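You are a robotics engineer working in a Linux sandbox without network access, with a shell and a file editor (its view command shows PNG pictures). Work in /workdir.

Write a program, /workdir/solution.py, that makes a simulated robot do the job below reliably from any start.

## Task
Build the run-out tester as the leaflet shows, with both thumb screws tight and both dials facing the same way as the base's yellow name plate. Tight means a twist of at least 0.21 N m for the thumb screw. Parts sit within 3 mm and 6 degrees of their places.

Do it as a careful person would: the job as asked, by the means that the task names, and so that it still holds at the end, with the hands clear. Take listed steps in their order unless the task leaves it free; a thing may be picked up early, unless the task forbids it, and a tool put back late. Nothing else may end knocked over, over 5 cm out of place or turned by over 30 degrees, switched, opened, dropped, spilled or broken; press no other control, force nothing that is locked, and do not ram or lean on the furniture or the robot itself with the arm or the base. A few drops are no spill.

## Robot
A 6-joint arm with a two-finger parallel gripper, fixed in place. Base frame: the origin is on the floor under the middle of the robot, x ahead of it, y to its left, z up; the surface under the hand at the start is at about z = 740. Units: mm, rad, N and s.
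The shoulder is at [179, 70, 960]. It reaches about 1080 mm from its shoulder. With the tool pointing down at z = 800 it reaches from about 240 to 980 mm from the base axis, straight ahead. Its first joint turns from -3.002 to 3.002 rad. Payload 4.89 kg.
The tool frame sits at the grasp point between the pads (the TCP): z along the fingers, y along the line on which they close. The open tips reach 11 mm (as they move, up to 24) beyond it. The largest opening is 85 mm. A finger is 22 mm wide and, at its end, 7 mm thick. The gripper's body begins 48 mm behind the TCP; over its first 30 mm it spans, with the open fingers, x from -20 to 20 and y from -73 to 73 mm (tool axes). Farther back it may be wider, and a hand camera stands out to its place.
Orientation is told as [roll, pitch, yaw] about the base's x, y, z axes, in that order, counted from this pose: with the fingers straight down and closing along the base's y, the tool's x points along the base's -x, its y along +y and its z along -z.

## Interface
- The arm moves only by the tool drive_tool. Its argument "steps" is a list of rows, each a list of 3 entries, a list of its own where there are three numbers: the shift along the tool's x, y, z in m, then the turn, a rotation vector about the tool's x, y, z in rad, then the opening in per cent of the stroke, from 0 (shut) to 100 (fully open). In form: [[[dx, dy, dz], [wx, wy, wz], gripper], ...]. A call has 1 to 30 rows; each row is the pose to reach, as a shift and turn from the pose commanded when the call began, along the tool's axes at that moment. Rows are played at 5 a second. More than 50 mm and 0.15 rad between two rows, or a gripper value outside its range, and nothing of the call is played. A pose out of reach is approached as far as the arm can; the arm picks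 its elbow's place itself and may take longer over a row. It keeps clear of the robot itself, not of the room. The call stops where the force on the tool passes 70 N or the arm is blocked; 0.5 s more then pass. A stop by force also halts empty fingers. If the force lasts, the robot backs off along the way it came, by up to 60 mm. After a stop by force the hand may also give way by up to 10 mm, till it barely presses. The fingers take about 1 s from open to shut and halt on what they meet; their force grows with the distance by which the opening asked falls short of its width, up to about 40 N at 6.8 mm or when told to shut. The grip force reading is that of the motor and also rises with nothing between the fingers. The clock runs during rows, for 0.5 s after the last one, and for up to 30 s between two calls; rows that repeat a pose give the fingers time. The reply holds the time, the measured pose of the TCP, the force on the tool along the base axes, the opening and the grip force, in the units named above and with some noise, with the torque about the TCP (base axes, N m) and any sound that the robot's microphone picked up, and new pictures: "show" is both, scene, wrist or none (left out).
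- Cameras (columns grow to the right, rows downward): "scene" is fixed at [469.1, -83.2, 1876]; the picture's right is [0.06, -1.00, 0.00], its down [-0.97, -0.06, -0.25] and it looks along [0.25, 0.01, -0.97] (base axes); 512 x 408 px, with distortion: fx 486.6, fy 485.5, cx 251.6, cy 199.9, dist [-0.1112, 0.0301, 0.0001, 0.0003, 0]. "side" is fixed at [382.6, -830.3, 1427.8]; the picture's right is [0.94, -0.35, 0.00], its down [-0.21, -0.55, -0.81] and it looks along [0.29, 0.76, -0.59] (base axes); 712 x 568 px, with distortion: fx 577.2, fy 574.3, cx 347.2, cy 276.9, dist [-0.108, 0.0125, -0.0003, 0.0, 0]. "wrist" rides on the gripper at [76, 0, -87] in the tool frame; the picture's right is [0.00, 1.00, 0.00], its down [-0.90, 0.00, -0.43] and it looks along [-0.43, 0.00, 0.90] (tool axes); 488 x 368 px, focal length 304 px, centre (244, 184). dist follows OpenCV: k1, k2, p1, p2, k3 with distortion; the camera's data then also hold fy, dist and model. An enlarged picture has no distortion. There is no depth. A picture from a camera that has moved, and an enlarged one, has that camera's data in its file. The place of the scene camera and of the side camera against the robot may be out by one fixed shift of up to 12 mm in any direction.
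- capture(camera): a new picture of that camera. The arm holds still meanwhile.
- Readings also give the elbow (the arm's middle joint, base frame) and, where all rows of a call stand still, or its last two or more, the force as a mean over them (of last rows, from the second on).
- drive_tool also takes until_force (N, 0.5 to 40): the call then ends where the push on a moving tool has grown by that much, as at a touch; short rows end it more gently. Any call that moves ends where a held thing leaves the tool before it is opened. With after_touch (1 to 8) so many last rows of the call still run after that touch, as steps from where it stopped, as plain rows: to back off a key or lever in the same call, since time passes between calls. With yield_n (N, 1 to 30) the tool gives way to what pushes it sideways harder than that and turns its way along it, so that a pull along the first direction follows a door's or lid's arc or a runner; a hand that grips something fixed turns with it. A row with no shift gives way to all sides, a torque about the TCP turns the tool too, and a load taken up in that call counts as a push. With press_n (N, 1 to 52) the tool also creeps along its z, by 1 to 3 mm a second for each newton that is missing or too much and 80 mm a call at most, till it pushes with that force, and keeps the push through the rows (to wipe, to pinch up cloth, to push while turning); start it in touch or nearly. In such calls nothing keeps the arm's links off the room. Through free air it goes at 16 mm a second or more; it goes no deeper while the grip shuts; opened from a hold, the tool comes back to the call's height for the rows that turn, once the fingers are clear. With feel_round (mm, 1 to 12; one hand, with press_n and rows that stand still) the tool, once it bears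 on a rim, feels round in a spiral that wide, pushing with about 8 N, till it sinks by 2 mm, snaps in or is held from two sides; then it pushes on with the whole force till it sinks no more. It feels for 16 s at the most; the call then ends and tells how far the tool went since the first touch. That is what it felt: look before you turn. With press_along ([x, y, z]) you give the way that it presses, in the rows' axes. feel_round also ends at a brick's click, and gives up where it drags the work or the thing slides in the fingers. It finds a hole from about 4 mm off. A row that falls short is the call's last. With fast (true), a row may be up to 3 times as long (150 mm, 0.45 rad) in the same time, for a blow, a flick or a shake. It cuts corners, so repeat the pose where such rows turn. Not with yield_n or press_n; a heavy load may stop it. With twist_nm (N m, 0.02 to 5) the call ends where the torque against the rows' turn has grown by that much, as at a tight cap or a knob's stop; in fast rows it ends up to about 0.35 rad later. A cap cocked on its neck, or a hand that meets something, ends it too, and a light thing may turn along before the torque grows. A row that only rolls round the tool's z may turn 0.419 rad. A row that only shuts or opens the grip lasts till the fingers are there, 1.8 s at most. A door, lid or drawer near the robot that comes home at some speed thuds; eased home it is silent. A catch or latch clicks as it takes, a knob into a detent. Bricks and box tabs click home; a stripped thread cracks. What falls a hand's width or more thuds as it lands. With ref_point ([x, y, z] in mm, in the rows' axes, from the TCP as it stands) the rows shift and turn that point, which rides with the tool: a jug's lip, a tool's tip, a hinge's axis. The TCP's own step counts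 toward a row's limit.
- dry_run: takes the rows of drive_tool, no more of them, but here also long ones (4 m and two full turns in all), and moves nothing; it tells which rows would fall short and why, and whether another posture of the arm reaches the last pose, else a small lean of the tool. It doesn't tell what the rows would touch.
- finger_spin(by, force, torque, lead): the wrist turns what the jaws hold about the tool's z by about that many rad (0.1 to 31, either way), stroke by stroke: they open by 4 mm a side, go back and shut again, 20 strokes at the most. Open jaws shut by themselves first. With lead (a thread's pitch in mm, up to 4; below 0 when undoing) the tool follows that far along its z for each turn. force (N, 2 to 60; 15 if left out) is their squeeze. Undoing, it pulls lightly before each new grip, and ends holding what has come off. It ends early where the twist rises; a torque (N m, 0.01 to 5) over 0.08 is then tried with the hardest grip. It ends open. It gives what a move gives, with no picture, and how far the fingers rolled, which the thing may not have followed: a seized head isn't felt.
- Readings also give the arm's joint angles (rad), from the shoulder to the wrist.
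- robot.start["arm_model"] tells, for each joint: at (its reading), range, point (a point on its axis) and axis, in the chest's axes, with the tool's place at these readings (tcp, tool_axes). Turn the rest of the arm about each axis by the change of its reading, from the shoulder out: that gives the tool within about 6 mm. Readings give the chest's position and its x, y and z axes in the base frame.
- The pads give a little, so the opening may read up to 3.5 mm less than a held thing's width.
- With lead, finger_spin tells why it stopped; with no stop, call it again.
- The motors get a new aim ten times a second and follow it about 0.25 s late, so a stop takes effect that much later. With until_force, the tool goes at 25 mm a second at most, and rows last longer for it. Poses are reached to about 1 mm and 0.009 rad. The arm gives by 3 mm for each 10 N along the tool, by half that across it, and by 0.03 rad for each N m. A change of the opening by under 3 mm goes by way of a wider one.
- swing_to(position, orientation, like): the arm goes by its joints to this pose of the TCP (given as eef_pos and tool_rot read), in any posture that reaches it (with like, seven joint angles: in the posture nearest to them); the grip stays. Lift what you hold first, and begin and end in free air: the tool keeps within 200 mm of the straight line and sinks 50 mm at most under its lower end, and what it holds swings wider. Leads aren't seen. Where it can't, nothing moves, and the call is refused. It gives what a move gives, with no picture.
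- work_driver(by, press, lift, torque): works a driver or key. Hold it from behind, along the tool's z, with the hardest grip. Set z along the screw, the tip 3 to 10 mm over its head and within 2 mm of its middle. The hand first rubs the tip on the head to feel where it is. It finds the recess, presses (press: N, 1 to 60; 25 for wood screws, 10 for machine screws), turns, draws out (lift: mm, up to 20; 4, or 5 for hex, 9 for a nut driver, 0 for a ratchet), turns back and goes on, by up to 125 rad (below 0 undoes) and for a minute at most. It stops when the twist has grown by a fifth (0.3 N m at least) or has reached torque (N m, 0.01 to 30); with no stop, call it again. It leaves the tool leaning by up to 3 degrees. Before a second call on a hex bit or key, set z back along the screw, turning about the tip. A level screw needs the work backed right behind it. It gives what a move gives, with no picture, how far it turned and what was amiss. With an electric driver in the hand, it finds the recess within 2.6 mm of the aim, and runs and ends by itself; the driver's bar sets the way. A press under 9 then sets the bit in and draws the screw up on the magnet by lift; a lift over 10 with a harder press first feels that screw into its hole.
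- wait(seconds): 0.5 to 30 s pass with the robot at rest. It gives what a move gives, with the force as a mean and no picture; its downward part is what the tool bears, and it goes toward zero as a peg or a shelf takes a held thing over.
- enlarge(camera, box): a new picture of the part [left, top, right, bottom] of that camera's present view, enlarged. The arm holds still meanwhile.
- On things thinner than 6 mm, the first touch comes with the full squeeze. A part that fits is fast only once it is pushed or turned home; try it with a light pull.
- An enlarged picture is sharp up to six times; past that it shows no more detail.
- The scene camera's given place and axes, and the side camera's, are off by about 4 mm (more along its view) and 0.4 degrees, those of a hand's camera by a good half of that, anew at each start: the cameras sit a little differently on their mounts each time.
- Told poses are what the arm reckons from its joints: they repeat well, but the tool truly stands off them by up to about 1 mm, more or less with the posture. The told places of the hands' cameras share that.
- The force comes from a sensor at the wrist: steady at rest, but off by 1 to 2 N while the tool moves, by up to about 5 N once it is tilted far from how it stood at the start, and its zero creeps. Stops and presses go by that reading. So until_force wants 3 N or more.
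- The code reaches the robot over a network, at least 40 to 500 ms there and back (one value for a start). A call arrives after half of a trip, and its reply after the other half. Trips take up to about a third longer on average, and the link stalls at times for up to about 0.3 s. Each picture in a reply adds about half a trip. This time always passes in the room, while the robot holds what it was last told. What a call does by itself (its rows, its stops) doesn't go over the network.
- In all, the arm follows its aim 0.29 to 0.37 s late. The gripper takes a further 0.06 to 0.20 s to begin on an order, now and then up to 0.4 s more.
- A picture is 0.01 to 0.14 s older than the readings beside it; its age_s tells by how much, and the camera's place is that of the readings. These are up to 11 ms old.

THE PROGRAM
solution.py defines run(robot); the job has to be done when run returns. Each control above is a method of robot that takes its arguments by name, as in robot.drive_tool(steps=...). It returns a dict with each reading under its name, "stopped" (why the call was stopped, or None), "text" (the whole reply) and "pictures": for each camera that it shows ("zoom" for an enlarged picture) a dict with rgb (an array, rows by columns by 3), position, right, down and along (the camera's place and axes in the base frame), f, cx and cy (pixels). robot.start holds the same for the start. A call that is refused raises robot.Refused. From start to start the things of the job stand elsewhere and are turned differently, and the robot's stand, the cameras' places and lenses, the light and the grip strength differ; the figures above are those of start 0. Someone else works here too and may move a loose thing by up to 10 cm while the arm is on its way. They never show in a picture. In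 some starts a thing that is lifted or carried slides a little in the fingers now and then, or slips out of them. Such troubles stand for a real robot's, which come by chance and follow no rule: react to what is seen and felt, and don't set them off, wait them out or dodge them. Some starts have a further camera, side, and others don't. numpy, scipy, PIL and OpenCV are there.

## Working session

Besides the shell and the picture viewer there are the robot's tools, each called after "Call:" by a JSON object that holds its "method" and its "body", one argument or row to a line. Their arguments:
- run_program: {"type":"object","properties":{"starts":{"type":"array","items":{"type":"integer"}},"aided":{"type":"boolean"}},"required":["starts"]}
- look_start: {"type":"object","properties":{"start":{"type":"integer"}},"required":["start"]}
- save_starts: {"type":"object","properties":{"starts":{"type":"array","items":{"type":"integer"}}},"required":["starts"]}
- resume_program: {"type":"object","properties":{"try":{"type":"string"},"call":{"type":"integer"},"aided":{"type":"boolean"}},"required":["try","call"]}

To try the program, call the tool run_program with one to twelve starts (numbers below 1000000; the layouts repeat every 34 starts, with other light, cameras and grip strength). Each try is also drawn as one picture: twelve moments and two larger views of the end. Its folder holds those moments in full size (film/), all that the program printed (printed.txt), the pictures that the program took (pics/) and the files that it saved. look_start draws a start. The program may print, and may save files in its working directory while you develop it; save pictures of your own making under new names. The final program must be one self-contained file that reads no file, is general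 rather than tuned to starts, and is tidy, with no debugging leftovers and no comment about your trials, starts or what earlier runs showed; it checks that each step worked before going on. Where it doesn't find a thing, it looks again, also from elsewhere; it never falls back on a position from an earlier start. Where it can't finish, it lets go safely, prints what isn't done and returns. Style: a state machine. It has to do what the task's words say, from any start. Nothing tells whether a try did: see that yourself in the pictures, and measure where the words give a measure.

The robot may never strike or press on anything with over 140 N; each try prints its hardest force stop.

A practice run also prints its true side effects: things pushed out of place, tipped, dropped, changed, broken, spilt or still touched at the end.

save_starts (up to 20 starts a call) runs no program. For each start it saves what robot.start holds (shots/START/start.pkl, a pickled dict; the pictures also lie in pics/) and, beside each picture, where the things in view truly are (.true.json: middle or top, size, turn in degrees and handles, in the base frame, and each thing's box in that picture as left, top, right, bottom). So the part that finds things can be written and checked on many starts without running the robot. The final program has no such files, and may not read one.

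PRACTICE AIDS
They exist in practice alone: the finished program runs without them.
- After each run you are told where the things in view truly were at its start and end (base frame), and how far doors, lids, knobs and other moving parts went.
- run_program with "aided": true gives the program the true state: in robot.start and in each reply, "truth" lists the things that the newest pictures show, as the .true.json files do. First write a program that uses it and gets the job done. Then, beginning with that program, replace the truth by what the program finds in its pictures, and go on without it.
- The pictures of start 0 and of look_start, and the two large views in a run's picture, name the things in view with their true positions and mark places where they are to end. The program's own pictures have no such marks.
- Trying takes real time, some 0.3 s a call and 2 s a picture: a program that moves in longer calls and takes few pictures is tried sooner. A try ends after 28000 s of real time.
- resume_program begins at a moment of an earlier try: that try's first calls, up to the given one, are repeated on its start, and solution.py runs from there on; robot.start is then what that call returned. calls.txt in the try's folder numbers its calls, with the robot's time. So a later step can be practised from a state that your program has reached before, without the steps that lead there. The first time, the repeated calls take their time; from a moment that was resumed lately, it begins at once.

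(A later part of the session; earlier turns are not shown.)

Call:
{"method": "run_program", "body": {
  "starts": [20,21,22,23,24,25,26]
}}

```text
start 20: the program ran to its end; ended at 1507 s after 500 calls; force stops 0; side effects: none; picture: runs/020_start20/film.png
truly, at the start (base frame, mm): tester base middle [676.0, -68.0, 753.0], turned -85.0 degrees; steel dowel middle [864.0, 211.0, 756.0], turned 28.0 degrees; steel dowel middle [948.0, 149.0, 756.0], turned -64.0 degrees; steel dowel middle [797.0, 335.0, 756.0], turned -112.0 degrees; steel dowel middle [583.0, -61.0, 756.0], turned -78.0 degrees; brass end stop middle [666.0, 289.0, 769.0], turned 52.0 degrees; vee block middle [647.0, 199.0, 757.0], turned -54.0 degrees; vee block middle [804.0, 61.0, 757.0], turned 40.0 degrees; test bar middle [790.0, -89.0, 760.0], turned -96.0 degrees; bridge pillar middle [491.0, -187.0, 776.0], turned -16.0 degrees; bridge pillar middle [943.0, -502.0, 776.0], turned 178.0 degrees; tester bridge middle [866.0, -72.0, 746.0], turned -89.0 degrees; clamp collar middle [677.0, -330.0, 746.0], turned 110.0 degrees; clamp collar middle [536.0, -315.0, 746.0], turned -94.0 degrees; brass stem bush middle [506.0, -542.0, 750.0], turned -144.0 degrees; brass stem bush middle [777.0, -408.0, 750.0], turned 23.0 degrees
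truly, at the end (base frame, mm): tester base middle [676.0, -68.0, 753.0], turned -85.0 degrees; steel dowel middle [702.0, -132.0, 769.0], turned -177.0 degrees; steel dowel middle [662.0, -136.0, 769.0], turned 13.0 degrees; steel dowel middle [651.0, -4.0, 769.0], turned -146.0 degrees; steel dowel middle [690.0, -1.0, 769.0], turned -68.0 degrees; brass end stop middle [668.0, 28.0, 782.0], turned -43.0 degrees; vee block middle [670.0, -3.0, 784.0], turned -85.0 degrees; vee block middle [682.0, -134.0, 784.0], turned 95.0 degrees; test bar middle [676.0, -69.0, 799.0], turned -85.0 degrees; bridge pillar middle [664.0, 63.0, 797.0], turned -23.0 degrees; bridge pillar middle [689.0, -200.0, 797.0], turned -176.0 degrees; tester bridge middle [677.0, -69.0, 833.0], turned -85.0 degrees; clamp collar middle [665.0, 63.0, 841.0], turned 66.0 degrees; clamp collar middle [689.0, -200.0, 841.0], turned -132.0 degrees; brass stem bush middle [681.0, -107.0, 838.0], turned -125.0 degrees; brass stem bush middle [673.0, -31.0, 838.0], turned -22.0 degrees
dial: it does not sit right
The run-out tester is built.

start 21: the program ran to its end; ended at 1423 s after 421 calls; force stops 0; side effects: none; picture: runs/020_start21/film.png
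truly, at the start (base frame, mm): tester base middle [629.0, -220.0, 753.0], turned -172.0 degrees; steel dowel middle [945.0, 302.0, 756.0], turned -80.0 degrees; steel dowel middle [841.0, -2.0, 756.0], turned -28.0 degrees; steel dowel middle [909.0, -77.0, 768.0], turned 8.0 degrees; steel dowel middle [737.0, 200.0, 756.0], turned -113.0 degrees; brass end stop middle [978.0, 236.0, 769.0], turned 51.0 degrees; vee block middle [619.0, 137.0, 757.0], turned 30.0 degrees; vee block middle [1005.0, 296.0, 757.0], turned 123.0 degrees; test bar middle [727.0, 18.0, 746.0], turned -33.0 degrees; bridge pillar middle [725.0, -478.0, 776.0], turned 58.0 degrees; bridge pillar middle [760.0, -361.0, 776.0], turned 19.0 degrees; tester bridge middle [912.0, -84.0, 746.0], turned -94.0 degrees; clamp collar middle [655.0, -483.0, 746.0], turned 72.0 degrees; clamp collar middle [555.0, -342.0, 746.0], turned 143.0 degrees; brass stem bush middle [803.0, -508.0, 750.0], turned 0.0 degrees; brass stem bush middle [822.0, -600.0, 750.0], turned -20.0 degrees
truly, at the end (base frame, mm): tester base middle [629.0, -220.0, 753.0], turned -172.0 degrees; steel dowel middle [692.0, -191.0, 769.0], turned -144.0 degrees; steel dowel middle [566.0, -249.0, 769.0], turned 20.0 degrees; steel dowel middle [520.0, 320.0, 756.0], turned 31.0 degrees; steel dowel middle [698.0, -231.0, 769.0], turned -155.0 degrees; brass end stop middle [978.0, 236.0, 769.0], turned 51.0 degrees; vee block middle [619.0, 137.0, 757.0], turned 30.0 degrees; vee block middle [1005.0, 296.0, 757.0], turned 123.0 degrees; test bar middle [727.0, 18.0, 746.0], turned -33.0 degrees; bridge pillar middle [725.0, -478.0, 776.0], turned 58.0 degrees; bridge pillar middle [760.0, -361.0, 776.0], turned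 19.0 degrees; tester bridge middle [912.0, -84.0, 746.0], turned -94.0 degrees; clamp collar middle [655.0, -483.0, 746.0], turned 72.0 degrees; clamp collar middle [555.0, -342.0, 746.0], turned 143.0 degrees; brass stem bush middle [803.0, -508.0, 750.0], turned 0.0 degrees; brass stem bush middle [822.0, -600.0, 750.0], turned -20.0 degrees
dowel: it slipped out
dowel: it does not go in
dowel: it does not go in
dowel: it does not go in
dowel: it does not go in
dowel: it does not go in
dowel: it does not go in
dowel: it does not go in
dowel: it does not go in
dowel: it does not go in
dowel: it does not go in
dowel: it does not go in
dowel: it does not go in
dowel: it does not go in
dowel: it does not go in
dowel: it does not go in
dowel: it does not go in
Stopped, as it does not go in. Not done: dowel, dowel, vee block, vee block, end stop, test bar, pillar, pillar, bridge, collar, collar, thumb screw, thumb screw, orange pin, bush, bush, dial, dial.

start 22: the program ran to its end; ended at 1504 s after 484 calls; force stops 0; side effects: none; picture: runs/020_start22/film.png
truly, at the start (base frame, mm): tester base middle [566.0, 29.0, 753.0], turned -173.0 degrees; steel dowel middle [776.0, 134.0, 756.0], turned 1.0 degrees; steel dowel middle [578.0, 170.0, 756.0], turned -158.0 degrees; steel dowel middle [757.0, 465.0, 756.0], turned -13.0 degrees; steel dowel middle [714.0, 340.0, 756.0], turned -102.0 degrees; brass end stop middle [644.0, 163.0, 769.0], turned 149.0 degrees; vee block middle [697.0, 226.0, 757.0], turned 91.0 degrees; vee block middle [943.0, 291.0, 757.0], turned -156.0 degrees; test bar middle [840.0, 109.0, 746.0], turned -90.0 degrees; bridge pillar middle [692.0, -269.0, 776.0], turned 57.0 degrees; bridge pillar middle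 [642.0, -177.0, 776.0], turned 17.0 degrees; tester bridge middle [878.0, -4.0, 746.0], turned -93.0 degrees; clamp collar middle [699.0, -375.0, 746.0], turned 86.0 degrees; clamp collar middle [899.0, -351.0, 746.0], turned -62.0 degrees; brass stem bush middle [794.0, -148.0, 750.0], turned 81.0 degrees; brass stem bush middle [441.0, -333.0, 750.0], turned 133.0 degrees
truly, at the end (base frame, mm): tester base middle [566.0, 29.0, 753.0], turned -173.0 degrees; steel dowel middle [630.0, 56.0, 769.0], turned -7.0 degrees; steel dowel middle [635.0, 16.0, 769.0], turned -172.0 degrees; steel dowel middle [499.0, 41.0, 769.0], turned -36.0 degrees; steel dowel middle [503.0, 1.0, 769.0], turned -136.0 degrees; brass end stop middle [663.0, 40.0, 782.0], turned 156.0 degrees; vee block middle [633.0, 36.0, 784.0], turned 7.0 degrees; vee block middle [500.0, 21.0, 784.0], turned 7.0 degrees; test bar middle [566.0, 29.0, 799.0], turned 7.0 degrees; bridge pillar middle [435.0, 13.0, 797.0], turned 76.0 degrees; bridge pillar middle [698.0, 43.0, 797.0], turned 42.0 degrees; tester bridge middle [566.0, 28.0, 833.0], turned 7.0 degrees; clamp collar middle [698.0, 43.0, 841.0], turned 137.0 degrees; clamp collar middle [435.0, 13.0, 841.0], turned 9.0 degrees; brass stem bush middle [604.0, 32.0, 838.0], turned 147.0 degrees; brass stem bush middle [529.0, 23.0, 838.0], turned 171.0 degrees
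The run-out tester is built.

start 23: the program ran to its end; ended at 1405 s after 461 calls; force stops 0; side effects: none; picture: runs/020_start23/film.png
truly, at the start (base frame, mm): tester base middle [698.0, 15.0, 753.0], turned -90.0 degrees; steel dowel middle [696.0, 222.0, 756.0], turned -65.0 degrees; steel dowel middle [747.0, 456.0, 756.0], turned -112.0 degrees; steel dowel middle [799.0, 112.0, 756.0], turned -87.0 degrees; steel dowel middle [892.0, 348.0, 756.0], turned -161.0 degrees; brass end stop middle [568.0, 141.0, 769.0], turned 169.0 degrees; vee block middle [533.0, -31.0, 757.0], turned -24.0 degrees; vee block middle [813.0, 504.0, 757.0], turned -96.0 degrees; test bar middle [869.0, 103.0, 758.0], turned -92.0 degrees; bridge pillar middle [720.0, -270.0, 776.0], turned -35.0 degrees; bridge pillar middle [875.0, -143.0, 776.0], turned 28.0 degrees; tester bridge middle [864.0, 41.0, 746.0], turned -84.0 degrees; clamp collar middle [539.0, -109.0, 746.0], turned 17.0 degrees; clamp collar middle [465.0, -379.0, 746.0], turned -98.0 degrees; brass stem bush middle [859.0, -482.0, 750.0], turned 25.0 degrees; brass stem bush middle [620.0, -382.0, 750.0], turned 167.0 degrees
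truly, at the end (base frame, mm): tester base middle [698.0, 15.0, 753.0], turned -90.0 degrees; steel dowel middle [678.0, 81.0, 769.0], turned -85.0 degrees; steel dowel middle [678.0, -51.0, 769.0], turned -156.0 degrees; steel dowel middle [718.0, 81.0, 769.0], turned -86.0 degrees; steel dowel middle [718.0, -51.0, 769.0], turned -170.0 degrees; brass end stop middle [698.0, 112.0, 782.0], turned 79.0 degrees; vee block middle [698.0, 81.0, 784.0], turned -90.0 degrees; vee block middle [698.0, -51.0, 784.0], turned -90.0 degrees; test bar middle [698.0, 14.0, 799.0], turned -90.0 degrees; bridge pillar middle [698.0, -117.0, 797.0], turned -22.0 degrees; bridge pillar middle [698.0, 147.0, 797.0], turned 99.0 degrees; tester bridge middle [698.0, 15.0, 833.0], turned -90.0 degrees; clamp collar middle [698.0, 147.0, 841.0], turned 138.0 degrees; clamp collar middle [698.0, -117.0, 841.0], turned -132.0 degrees; brass stem bush middle [699.0, -24.0, 838.0], turned 14.0 degrees; brass stem bush middle [699.0, 52.0, 838.0], turned 158.0 degrees
The run-out tester is built.

start 24: the program ran to its end; ended at 3797 s after 948 calls; force stops 0; side effects: none; picture: runs/020_start24/film.png
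truly, at the start (base frame, mm): tester base middle [647.0, -42.0, 753.0], turned -90.0 degrees; steel dowel middle [787.0, 239.0, 756.0], turned -20.0 degrees; steel dowel middle [845.0, 327.0, 756.0], turned 37.0 degrees; steel dowel middle [547.0, 257.0, 756.0], turned -177.0 degrees; steel dowel middle [865.0, 217.0, 756.0], turned 16.0 degrees; brass end stop middle [577.0, 151.0, 769.0], turned 105.0 degrees; vee block middle [547.0, 213.0, 757.0], turned 100.0 degrees; vee block middle [858.0, 411.0, 757.0], turned -27.0 degrees; test bar middle [505.0, -135.0, 746.0], turned 133.0 degrees; bridge pillar middle [708.0, -266.0, 776.0], turned 39.0 degrees; bridge pillar middle [746.0, -158.0, 776.0], turned 169.0 degrees; tester bridge middle [802.0, -48.0, 746.0], turned -88.0 degrees; clamp collar middle [579.0, -421.0, 746.0], turned 8.0 degrees; clamp collar middle [663.0, -389.0, 746.0], turned 110.0 degrees; brass stem bush middle [459.0, -311.0, 750.0], turned 77.0 degrees; brass stem bush middle [794.0, -498.0, 750.0], turned 140.0 degrees
truly, at the end (base frame, mm): tester base middle [647.0, -42.0, 753.0], turned -90.0 degrees; steel dowel middle [668.0, -108.0, 769.0], turned -7.0 degrees; steel dowel middle [628.0, 24.0, 769.0], turned 10.0 degrees; steel dowel middle [628.0, -109.0, 769.0], turned 132.0 degrees; steel dowel middle [668.0, 24.0, 769.0], turned -1.0 degrees; brass end stop middle [647.0, 55.0, 782.0], turned 16.0 degrees; vee block middle [648.0, 24.0, 784.0], turned 90.0 degrees; vee block middle [648.0, -109.0, 784.0], turned -90.0 degrees; test bar middle [648.0, -43.0, 799.0], turned 90.0 degrees; bridge pillar middle [648.0, -174.0, 797.0], turned -135.0 degrees; bridge pillar middle [647.0, 90.0, 797.0], turned 148.0 degrees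; tester bridge middle [648.0, -42.0, 833.0], turned -90.0 degrees; clamp collar middle [648.0, -174.0, 841.0], turned -36.0 degrees; clamp collar middle [647.0, 90.0, 841.0], turned 62.0 degrees; brass stem bush middle [648.0, -5.0, 838.0], turned 78.0 degrees; brass stem bush middle [648.0, -81.0, 838.0], turned 146.0 degrees
dowel: the dial is in the way
dowel: it is not where it was
dowel: it slipped out
vee block: it slipped out
pillar: it slipped out
dial: it is not where it was
dial: there is no way to grip it

start 25: the program ran to its end; ended at 1462 s after 493 calls; force stops 0; side effects: none; picture: runs/020_start25/film.png
truly, at the start (base frame, mm): tester base middle [600.0, -48.0, 753.0], turned 130.0 degrees; steel dowel middle [943.0, 222.0, 756.0], turned -127.0 degrees; steel dowel middle [657.0, 323.0, 756.0], turned 8.0 degrees; steel dowel middle [914.0, 198.0, 756.0], turned 56.0 degrees; steel dowel middle [935.0, -94.0, 768.0], turned 72.0 degrees; brass end stop middle [702.0, 290.0, 769.0], turned -112.0 degrees; vee block middle [939.0, 398.0, 757.0], turned 10.0 degrees; vee block middle [599.0, 172.0, 757.0], turned -19.0 degrees; test bar middle [834.0, 87.0, 746.0], turned -139.0 degrees; bridge pillar middle [596.0, -297.0, 776.0], turned 31.0 degrees; bridge pillar middle [674.0, -342.0, 776.0], turned 177.0 degrees; tester bridge middle [929.0, -6.0, 746.0], turned -92.0 degrees; clamp collar middle [752.0, -262.0, 746.0], turned 125.0 degrees; clamp collar middle [614.0, -376.0, 746.0], turned -93.0 degrees; brass stem bush middle [814.0, -510.0, 750.0], turned -3.0 degrees; brass stem bush middle [749.0, -430.0, 750.0], turned -21.0 degrees
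truly, at the end (base frame, mm): tester base middle [600.0, -48.0, 753.0], turned 130.0 degrees; steel dowel middle [659.0, -85.0, 769.0], turned -156.0 degrees; steel dowel middle [628.0, -111.0, 769.0], turned -31.0 degrees; steel dowel middle [573.0, 15.0, 769.0], turned 46.0 degrees; steel dowel middle [542.0, -11.0, 769.0], turned 64.0 degrees; brass end stop middle [663.0, -122.0, 782.0], turned -172.0 degrees; vee block middle [558.0, 2.0, 784.0], turned -50.0 degrees; vee block middle [643.0, -98.0, 784.0], turned -50.0 degrees; test bar middle [600.0, -47.0, 799.0], turned 130.0 degrees; bridge pillar middle [686.0, -148.0, 797.0], turned 42.0 degrees; bridge pillar middle [515.0, 53.0, 797.0], turned -152.0 degrees; tester bridge middle [601.0, -48.0, 833.0], turned -50.0 degrees; clamp collar middle [687.0, -148.0, 841.0], turned 105.0 degrees; clamp collar middle [515.0, 52.0, 841.0], turned -93.0 degrees; brass stem bush middle [576.0, -20.0, 838.0], turned 18.0 degrees; brass stem bush middle [626.0, -77.0, 838.0], turned -1.0 degrees
The run-out tester is built.

start 26: the program ran to its end; ended at 1626 s after 523 calls; force stops 0; side effects: none; picture: runs/020_start26/film.png
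truly, at the start (base frame, mm): tester base middle [749.0, -29.0, 753.0], turned -88.0 degrees; steel dowel middle [934.0, 184.0, 756.0], turned -62.0 degrees; steel dowel middle [632.0, 118.0, 756.0], turned 5.0 degrees; steel dowel middle [712.0, 201.0, 756.0], turned 109.0 degrees; steel dowel middle [903.0, 357.0, 756.0], turned 173.0 degrees; brass end stop middle [812.0, 208.0, 783.0], turned -165.0 degrees; vee block middle [585.0, -38.0, 757.0], turned 36.0 degrees; vee block middle [738.0, 270.0, 757.0], turned -11.0 degrees; test bar middle [888.0, 52.0, 746.0], turned 77.0 degrees; bridge pillar middle [1044.0, -317.0, 776.0], turned -38.0 degrees; bridge pillar middle [757.0, -422.0, 776.0], turned -117.0 degrees; tester bridge middle [925.0, -21.0, 746.0], turned -92.0 degrees; clamp collar middle [629.0, -516.0, 746.0], turned -45.0 degrees; clamp collar middle [594.0, -435.0, 753.0], turned 131.0 degrees; brass stem bush middle [641.0, -204.0, 750.0], turned 108.0 degrees; brass stem bush middle [740.0, -243.0, 750.0], turned 121.0 degrees
truly, at the end (base frame, mm): tester base middle [749.0, -29.0, 753.0], turned -88.0 degrees; steel dowel middle [772.0, -94.0, 769.0], turned -82.0 degrees; steel dowel middle [767.0, 38.0, 769.0], turned -5.0 degrees; steel dowel middle [727.0, 36.0, 769.0], turned 93.0 degrees; steel dowel middle [732.0, -96.0, 769.0], turned 126.0 degrees; brass end stop middle [745.0, 68.0, 782.0], turned 105.0 degrees; vee block middle [747.0, 37.0, 784.0], turned 92.0 degrees; vee block middle [752.0, -95.0, 784.0], turned -88.0 degrees; test bar middle [750.0, -29.0, 799.0], turned -88.0 degrees; bridge pillar middle [754.0, -161.0, 797.0], turned -46.0 degrees; bridge pillar middle [743.0, 103.0, 797.0], turned -121.0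 degrees; tester bridge middle [749.0, -29.0, 833.0], turned -88.0 degrees; clamp collar middle [744.0, 103.0, 841.0], turned -76.0 degrees; clamp collar middle [755.0, -161.0, 841.0], turned -131.0 degrees; brass stem bush middle [749.0, 8.0, 838.0], turned 87.0 degrees; brass stem bush middle [751.0, -68.0, 838.0], turned 129.0 degrees
end stop: it has moved
test bar: the bridge is in the way
The run-out tester is built.
```

```bash
cd /workdir; python3 dev/brief.py 020_start21 | cut -c1-900 | head -16
```

```text
##### 020_start21
survey 0:dowel  #0 r0 c0.66 SEA
look 0:dowel dowel #38 r355 f0.71 l0.72 l0.73 cost1.65 t0 p0.73(-0.2,0.5) c0.64 c0.64 hand0.72(0.1,0.2,-0.1;0.0) a0.75(-0.1,-0.1) INS z814.8 F(-0.3,0.0,-0.2) z795.6 F(-0.3,0.3,0.4) z795.4 F(-3.9,2.5,15.8) chk0.74 z769.6
look 1:dowel dowel #57 r423 f0.71 l0.74 l0.73 cost2.08 t7 p0.75(-0.7,0.2) c0.61 c0.61 hand0.71(-0.0,0.1,-0.3;-0.0) a0.69(0.6,-0.1) INS z816.2 F(-0.4,-0.3,-0.4) z797.0 F(-0.5,0.0,0.4) z796.9 F(-3.4,1.4,13.0) chk0.78 z769.0
look 2:dowel dowel #76 r477 f0.75 l0.79 l0.79 cost1.81 t0 p0.84(0.3,0.4) c0.61 c0.61 {stopped in row 6: the held thing left the tool; the commanded pose is now the measured one} !!it slipped out
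survey 2:dowel  #87 r513 SEA
look 2:dowel dowel #107 r596 f0.83 l0.81 l0.82 two0.79 cost1.65 t0 p0.70(-0.0,0.3) c0.59 c0.59 hand0.77(0.0,0.3,-0.3;-0.1) a0.62(-0.0,-0.1) INS z827.5 F(-0.1,-0.4,1.2) z827.6 F(-0.4,-0.3,0.4) FEEL z827.4 F(-1.0,-2.2,6.1) {['the tool went since the first touch: [0.3, 1.2, -0.2]']} z827.5 F(-0.4,-0.8,1.1) FEEL z826.7 F(-0.4,-1.4,8.8) {['the tool went since the first touch: [-0.2, 0.5, -0.3]']} z827.1 F(-0.4,-0.6,1.0) z826.7 F(-0.7,0.5,14.0) !!it does not go in hand0.78(0.0,-0.0,-0.5;0.3) a0.56(0.4,-0.2) INS z827.0 F(-0.1,0.0,0.8) z827.0 F(-0.2,-0.1,0.9) FEEL z826.6 F(0.9,-1.3,6.0) {['the tool went since the first touch: [-0.4, 0.5, -0.2]']} z826.8 F(0.6,-0.1,1.4) FEEL z826.4 F(0.5,-0.3,6.7) {['the tool went since the first touch: [-0.6, 0.1, -0.3]']} z826.5 F(0.0,-0.1,0.9) z826.0 F(-0.3,0.8,16.3) !!it does not go in SET hand0.69(-0.1,0.0,-0.5;0.2) PUT
look 2:dowel dowel #152 r739 f0.68 l0.73 l0.73 cost1.65 t0 p0.75(-0.2,-0.1) c0.60 c0.60 hand0.69(-0.2,0.1,-0.7;-0.1) a0.61(-0.2,-0.1) INS z827.6 F(-0.3,0.4,1.0) z827.6 F(-0.5,0.2,0.6) FEEL z827.2 F(0.8,-0.4,6.7) {['the tool went since the first touch: [-0.7, 0.3, -0.2]']} z827.3 F(0.0,0.0,1.1) FEEL z826.9 F(-1.4,-1.2,8.5) {['the tool went since the first touch: [0.6, 0.6, -0.2]']} z827.0 F(-0.4,-0.3,0.9) z826.7 F(-0.7,-0.4,15.6) !!it does not go in hand0.69(0.2,0.2,-0.5;0.9) a0.56(-0.0,-0.2) INS z827.4 F(-0.8,0.4,1.3) z827.3 F(-0.3,0.1,0.7) FEEL z826.7 F(-0.2,-1.7,6.0) {['the tool went since the first touch: [0.4, 1.2, -0.1]']} z826.9 F(0.0,-0.7,0.8) FEEL z826.8 F(-2.0,-1.4,6.9) {['the tool went since the first touch: [0.7, 0.5, -0.1]']} z827.0 F(0.0,-0.3,1.2) z826.5 F(-0.5,0.2,16.1) !!it does not go in hand0.72(0.2,-0.0,-0.4;0.5) a0.55(0.1,0.5) INS z826.8 F(0.5,-0.1,0.6) z826.7 F(-0.1,0
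look 2:dowel dowel #208 r994 f0.69 l0.72 l0.72 cost1.65 t0 p0.73(-0.3,0.1) c0.59 c0.59 hand0.75(0.1,0.2,-0.2;0.1) a0.54(0.4,-0.0) INS z827.9 F(-0.1,0.1,1.0) z827.9 F(-0.2,-0.3,0.8) FEEL z827.6 F(1.3,-0.7,6.1) {['the tool went since the first touch: [-0.5, 0.0, -0.2]']} z827.3 F(-0.2,0.1,1.4) FEEL z827.0 F(2.5,-0.6,8.3) {['the tool went since the first touch: [-0.8, -0.1, -0.1]']} z827.6 F(-0.4,-0.3,1.0) z827.0 F(-0.1,0.2,13.7) !!it does not go in hand0.73(0.1,0.1,-0.4;0.6) a0.61(-0.3,0.1) INS z827.3 F(-0.2,0.0,1.0) z827.3 F(-0.6,-0.2,0.8) FEEL z826.9 F(-0.5,-1.4,8.4) {['the tool went since the first touch: [0.1, 0.7, -0.1]']} z827.0 F(-0.7,-0.3,1.2) FEEL z827.2 F(-0.9,-1.9,6.7) {['the tool went since the first touch: [0.3, 0.6, 0.0]']} z827.1 F(-0.6,-0.5,1.3) z826.7 F(-0.5,-1.0,13.7) !!it does not go in hand0.75(0.1,0.0,-0.4;0.3) a0.60(0.1,0.1) INS z827.1 F(-0.7,0.4,1.5) z827.1 F(-0.3,0.
look 2:dowel dowel #264 r1196 f0.70 l0.74 l0.74 cost1.65 t0 p0.74(-0.3,0.1) c0.59 c0.59 hand0.73(0.1,0.1,-0.1;-0.2) a0.60(0.3,0.1) INS z828.3 F(-0.7,-0.1,1.1) z828.2 F(-0.6,-0.5,1.1) FEEL z827.7 F(0.4,-0.6,6.5) {['the tool went since the first touch: [-0.5, 0.0, -0.4]']} z827.8 F(0.0,-0.5,1.4) FEEL z827.6 F(1.1,-1.2,6.6) {['the tool went since the first touch: [-0.5, 0.2, -0.2]']} z827.6 F(0.2,-0.5,0.9) z827.3 F(-0.7,-0.3,13.7) !!it does not go in hand0.74(-0.1,0.1,-0.4;-0.6) a0.62(0.1,-0.1) INS z827.8 F(-0.3,0.0,0.5) z827.8 F(-0.2,-0.2,1.4) FEEL z827.4 F(1.4,-1.0,6.5) {['the tool went since the first touch: [-0.5, 0.0, -0.2]']} z827.7 F(-0.1,-0.2,1.2) FEEL z827.3 F(1.8,-1.1,6.9) {['the tool went since the first touch: [-1.0, 0.0, -0.2]']} z827.1 F(0.1,-0.2,1.0) z826.8 F(-0.6,-0.6,15.9) !!it does not go in hand0.74(0.1,0.0,-0.4;0.2) a0.59(0.0,0.1) INS z827.5 F(-0.6,-0.2,0.7) z827.2 F(-0.
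look 2:dowel dowel #320 r1401 f0.69 l0.73 l0.73 cost1.65 t0 p0.76(-0.1,-0.1) c0.59 c0.59 hand0.72(0.0,0.2,-0.3;-0.2) a0.56(-0.0,0.1) INS z828.5 F(-0.3,-0.5,0.6) z828.5 F(-0.5,-0.7,0.9) FEEL z828.0 F(-1.3,-2.4,6.6) {['the tool went since the first touch: [0.0, 0.4, -0.3]']} z828.2 F(-0.4,-0.8,1.4) FEEL z827.9 F(-0.8,-2.0,9.2) {['the tool went since the first touch: [0.2, 0.5, -0.2]']} z828.2 F(-0.4,-1.0,0.8) z827.8 F(-0.9,-0.4,13.7) !!it does not go in hand0.73(0.0,0.0,-0.5;0.3) a0.57(0.2,0.2) INS z827.8 F(-0.3,0.0,0.9) z827.8 F(-0.2,-0.9,1.1) FEEL z827.5 F(1.1,-0.9,6.7) {['the tool went since the first touch: [-0.5, 0.0, -0.1]']} z827.6 F(0.3,-0.3,1.3) FEEL z827.3 F(2.5,-0.6,8.7) {['the tool went since the first touch: [-0.8, 0.0, -0.2]']} z827.5 F(0.5,-0.4,1.3) z827.2 F(-0.1,-0.5,14.0) !!it does not go in hand0.73(0.0,0.0,-0.4;0.1) a0.63(-0.1,-0.1) INS z827.6 F(-0.3,0.1,2.0) z827.7 F(-0
look 2:dowel dowel #376 r1656 f0.69 l0.75 l0.74 cost1.65 t0 p0.72(-0.1,0.2) c0.60 c0.60 hand0.74(0.4,0.2,0.2;0.3) a0.55(0.2,-0.2) INS z828.0 F(0.1,-0.3,1.1) z827.8 F(-0.6,-0.2,0.6) FEEL z827.6 F(-0.3,-2.7,6.9) {['the tool went since the first touch: [-0.1, 1.1, -0.2]']} z827.6 F(-0.1,-0.4,0.9) FEEL z827.4 F(-0.6,-1.0,7.0) {['the tool went since the first touch: [0.1, 0.2, -0.2]']} z827.7 F(-0.3,-0.7,1.1) z827.4 F(-0.6,-0.5,15.7) !!it does not go in hand0.75(-0.1,0.1,-0.4;-0.4) a0.55(-0.1,-0.2) INS z827.4 F(-0.1,-0.5,1.1) z827.2 F(0.0,-0.6,0.9) FEEL z827.2 F(-0.5,-3.0,6.9) {['the tool went since the first touch: [0.2, 1.1, -0.1]']} z827.4 F(-0.6,-0.5,1.1) FEEL z827.1 F(1.6,-1.1,6.8) {['the tool went since the first touch: [-0.9, 0.0, -0.1]']} z827.3 F(0.0,-0.5,1.1) z827.0 F(-0.4,-0.5,13.7) !!it does not go in SET hand0.71(0.0,-0.0,-0.4;0.3) PUT
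finish 2:dowel dowel #419 r1851
```

```bash
cd /workdir; python3 dev/brief.py 020_start24 | cut -c1-300 | grep -v "INS.*chk0.[5-9]"; grep -n "stock\|propped" runs/020_start24/log.txt | cut -c1-330 | tail -42; python3 dev/brief.py 020_start20 | tail -6 | cut -c1-500
```

```text
##### 020_start24
survey 0:dowel  #0 r0 c0.65 SEA
look 3:dowel dowel #126 r939 f0.28 l0.19 l0.17 two0.23 !!the dial is in the way cost4.07 t7
look 3:dowel dial aside #130 r948 f0.49 l0.46 l0.47 two0.36 cost1.73 t0 ASIDE p0.40(-0.9,-0.3) hand0.40(0.6,-0.1,-0.8;3.3) PUT
look 3:dowel dowel #148 r999 l0.03 !!it is not where it was
survey 3:dowel  #150 r1004 SEA
look 3:dowel dowel #175 r1058 f0.70 l0.74 l0.74 cost1.76 t0 p0.76(0.4,-0.2) c0.55 c0.56 {stopped in row 6: the held thing left the tool; the commanded pose is now the measured one} !!it slipped out
survey 3:dowel  #186 r1085 SEA
look 5:vee block vee block #270 r1402 f0.68 l0.79 l0.79 cost0.08 t7 p0.74(-0.2,0.3) {stopped in row 13: the held thing left the tool; the commanded pose is now the measured one ['heard: thud']} !!it slipped out
survey 5:vee block  #279 r1422 SEA
look 7:test bar test bar #363 r1836 f0.83 l0.81 l0.81 cost2.22 t0 p0.75(0.3,0.0) c0.46 c0.45 hand0.63(-0.0,-0.2,0.7;-1.6) a0.48(0.1,-0.2) INS z843.9 F(-1.3,-1.0,-1.4) z820.6 F(-0.6,-1.1,1.5) z820.7 F(-2.9,-1.4,11.9) SLI chk0.42 z799.1
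look 9:pillar pillar #409 r1970 f0.72 l0.55 l0.54 cost0.00 t0 p0.68(-0.2,-0.7) {stopped in row 10: the held thing left the tool; the commanded pose is now the measured one} !!it slipped out
survey 9:pillar  #417 r1985 SEA
look 9:pillar pillar #510 r3219 f0.69 l0.64 l0.64 two0.57 cost7.29 t0 ASIDE p0.60(-0.6,-0.3) hand0.63(0.0,0.1,-0.2;0.0) PUT
sweep 19:dial  #746 r4617
look 19:dial dial #773 r4894 l0.30 !!it is not where it was
survey 19:dial  #775 r4898 SEA
sweep 19:dial  #834 r5486
look 19:dial dial #872 r5897 l0.55 l0.56
nudge 19:dial dial #874 r5913 !!there is no way to grip it
survey 19:dial  #874 r5920 SEA
1789:   propped dial 0.07 [ 650.51 -121.82  776.47] z [-0.51 -0.84  0.15] 53 s
1790:   stock  MISSING dial
1796:   stock  MISSING dial
1797:   stock  MISSING dial
1804:   stock  MISSING dial
1805:   stock  MISSING dial
1811:   stock  MISSING dial
1812:   stock  MISSING dial
1818:   stock  MISSING dial
1819:   stock  MISSING dial
1825:   stock  MISSING dial
1826:   stock  MISSING dial
1832:   stock  MISSING dial
1833:   stock  MISSING dial
1837:   stock  MISSING dial
1842:   propped dial 0.54 [439.56 380.18 748.25] z [0.02 1.   0.01] 55 s
1855:   stock  MISSING dial
1863:   stock  MISSING dial
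1868:   propped dial 0.15 [698.04 -16.09 757.68] z [-0.11  0.95  0.3 ] 56 s
1874:   propped dial 0.10 [674.04  39.61 778.15] z [-0.68 -0.73  0.05] 66 s
1879:   propped dial 0.11 [ 663.61 -123.49  777.02] z [-0.11  0.99 -0.01] 68 s
1880:   stock  MISSING dial
1887:   stock  MISSING dial
1892:   propped dial 0.14 [682.89  77.7  786.18] z [-0.42 -0.41  0.81] 81 s
1897:   propped dial 0.05 [687.78  51.03 779.64] z [ 0.17 -0.98  0.08] 61 s
1898:   stock  MISSING dial
1905:   stock  MISSING dial
1910:   propped dial 0.05 [663.3    5.25 780.12] z [-0.1  -0.99 -0.04] 71 s
1911:   stock  MISSING dial
1917:   stock  MISSING dial
1922:   propped dial 0.19 [ 892.77 -236.09  758.86] z [0.18 0.95 0.26] 58 s
1923:   stock  MISSING dial
1930:   stock  MISSING dial
1935:   propped dial 0.12 [ 798.06 -271.52  746.32] z [0.34 0.93 0.11] 56 s
1936:   stock  MISSING dial
1943:   stock  MISSING dial
1948:   propped dial 0.05 [663.54  43.4  766.32] z [0.12 0.91 0.39] 68 s
1949:   stock  MISSING dial
1955:   stock  MISSING dial
1956:   stock  MISSING dial
1960:   stock  MISSING dial
1961:   stock  MISSING dial
look 18:dial dial #403 r2310 l0.45 l0.45 two0.36 cost3.54 t53 p0.36(0.2,-0.1) c0.00 c0.00 hand0.45(-0.1,0.2,-0.4;1.2) a0.58(0.8,-0.7) INS z931.7 F(-1.5,-0.6,0.4) z919.3 F(-1.6,-1.3,0.1) z886.0 F(-1.3,-1.4,1.4) z885.9 F(-2.6,-1.0,14.7) chk0.42 z859.1 !!it does not sit right
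look 18:dial dial #429 r2413 l0.38 l0.39 two0.33 cost0.07 t0 p0.35(-0.2,0.7) c0.55 c0.57 hand0.35(-0.2,0.0,0.8;-2.1) a0.52(-0.9,0.3) INS z936.2 F(-1.1,-0.4,0.7) z924.0 F(-1.1,-0.3,0.3) z890.5 F(-0.5,-0.4,1.2) z890.3 F(-1.7,0.3,14.1) chk0.44 z859.2
look 19:dial dial #454 r2543 f0.78 l0.72 l0.72 two0.65 cost5.21 t0 ASIDE p0.64(-0.3,0.3) hand0.63(0.2,0.2,-0.2;0.3) PUT
look 19:dial dial #471 r2601 f0.61 l0.53 l0.53 cost3.31 t60 p0.62(-0.2,0.1) c0.47 c0.46 hand0.73(0.4,0.4,0.2;0.3) a0.61(0.5,-0.1) INS z935.4 F(-1.1,-0.9,-0.3) z922.7 F(-1.1,-0.5,0.6) z888.1 F(-1.9,-1.1,1.9) z888.0 F(-2.7,0.1,14.5) chk0.62 z857.0
inspec 19:dial dial #494 r2674 chk0.43 z857.2
finish 18:dial dial #498 r2681
```

```bash
cd /workdir; awk '/== look 18:dial/,/== look 19/' runs/020_start20/log.txt | grep "photo\|fit check\|find\|likel\|==" | cut -c1-200 | head -60; grep -n "dial" runs/020_start20/log.txt | head -12 | cut -c1-400
```

```text
== look 18:dial dial  call 403 real 2310
   photo p102 #405 f 605
   photo p103 #407 f 868
   likeliest 0.36 [ 624.62 -568.94  748.8 ] z [-0.99 -0.17 -0.  ]
== plan 18:dial dial  call 407 real 2329
== pick 18:dial dial  call 407 real 2330
   photo p104 #409 f 534
== carry 18:dial dial  call 413 real 2344
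   photo p105 #416 f 304
== aim 18:dial dial  call 416 real 2352
   photo p106 #418 f 365
== insert 18:dial dial  call 418 real 2361
== check 18:dial dial  call 425 real 2405
   photo p107 #427 f 925
   photo p108 #429 f 881
   fit check dial score 0.41 n 690 moved [-1.36 -0.53  2.22] rot [ 0.09  0.45 -5.04] at [672.87 -31.26 858.72]
   fit check dial score 0.42 n 688 moved [-1.42 -0.59 -1.37] rot [-0.01  0.5  -5.17] at [672.82 -31.33 859.13]
   fit check dial score 0.42 n 687 moved [-1.42 -0.59 -5.35] rot [-0.01  0.5  -5.15] at [672.81 -31.33 859.15]
   fit check dial score 0.38 n 687 moved [-1.6  -0.31 -8.27] rot [ 0.17  0.6  -5.66] at [672.64 -31.04 861.24]
== look 18:dial dial  call 429 real 2413
   photo p109 #431 f 703
   photo p110 #433 f 741
   likeliest 0.33 [672.94 -31.61 858.72] z [ 0.01 -0.    1.  ]
== plan 18:dial dial  call 433 real 2437
== pick 18:dial dial  call 433 real 2437
   photo p111 #435 f 916
== carry 18:dial dial  call 439 real 2469
   photo p112 #441 f 304
== aim 18:dial dial  call 441 real 2472
   photo p113 #443 f 497
== insert 18:dial dial  call 443 real 2480
== check 18:dial dial  call 450 real 2536
   photo p114 #452 f 1108
   photo p115 #454 f 1008
   fit check dial score 0.44 n 696 moved [-0.51 -0.9   1.74] rot [ 0.06  0.1  -1.92] at [672.56 -31.59 858.25]
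   fit check dial score 0.44 n 696 moved [-0.51 -0.95 -2.15] rot [ 0.08  0.12 -1.92] at [672.55 -31.63 858.35]
   fit check dial score 0.44 n 693 moved [-0.59 -0.32 -5.27] rot [-0.12  0.14 -1.93] at [672.48 -31.01 859.24]
   fit check dial score 0.36 n 690 moved [-0.87 -0.59 -7.79] rot [-0.21  0.41 -2.3 ] at [672.19 -31.27 861.71]
== choose 18:dial dial  call 454 real 2543
== look 19:dial dial  call 454 real 2543
17:   stock bridge 0.73 [866 -72 746]; rack 0.76 [798 211 754]; rack 0.68 [ 837 -401  766]; dial 0.63 [ 865 -264  749]; dial 0.50 [ 624 -569  749]; cradle 0.52 [790 -89 749]; block 0.77 [804  62 757]; screw 0.68 [ 705 -271  750]; block 0.66 [647 201 757]; screw 0.60 [ 821 -601  750]; collar 0.74 [ 536 -316  747]; collar 0.68 [ 677 -330  746]; pin 0.69 [862 173 768]; stop 0.78 [666 291 769]; bush 0
326:   fit nb dial score 0.00 n 0 moved [0. 0. 0.] rot [0. 0. 0.] at [ 864.59 -264.06  748.8 ]
463:   fit nb dial score 0.00 n 0 moved [0. 0. 0.] rot [0. 0. 0.] at [ 864.59 -264.06  748.8 ]
594:   fit nb dial score 0.00 n 0 moved [0. 0. 0.] rot [0. 0. 0.] at [ 864.59 -264.06  748.8 ]
785:   fit nb dial score 0.00 n 0 moved [0. 0. 0.] rot [0. 0. 0.] at [ 624.29 -568.86  748.8 ]
823:== look 18:dial dial  call 403 real 2310
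826:   fit look dial score 0.45 n 434 moved [ 0.97 -0.21 -0.  ] rot [ 0.   -0.    2.19] at [ 625.26 -569.07  748.8 ]
827:   fit look dial score 0.45 n 434 moved [ 0.04 -0.01 -0.  ] rot [ 0.   -0.    0.07] at [ 625.3  -569.08  748.8 ]
831:== plan 18:dial dial  call 407 real 2329
833:== pick 18:dial dial  call 407 real 2330
836:   fit pick dial score 0.36 n 370 moved [ 0.25 -0.13 -0.04] rot [-0.   -0.   -0.27] at [ 624.87 -569.08  748.76]
841:== carry 18:dial dial  call 413 real 2344
```

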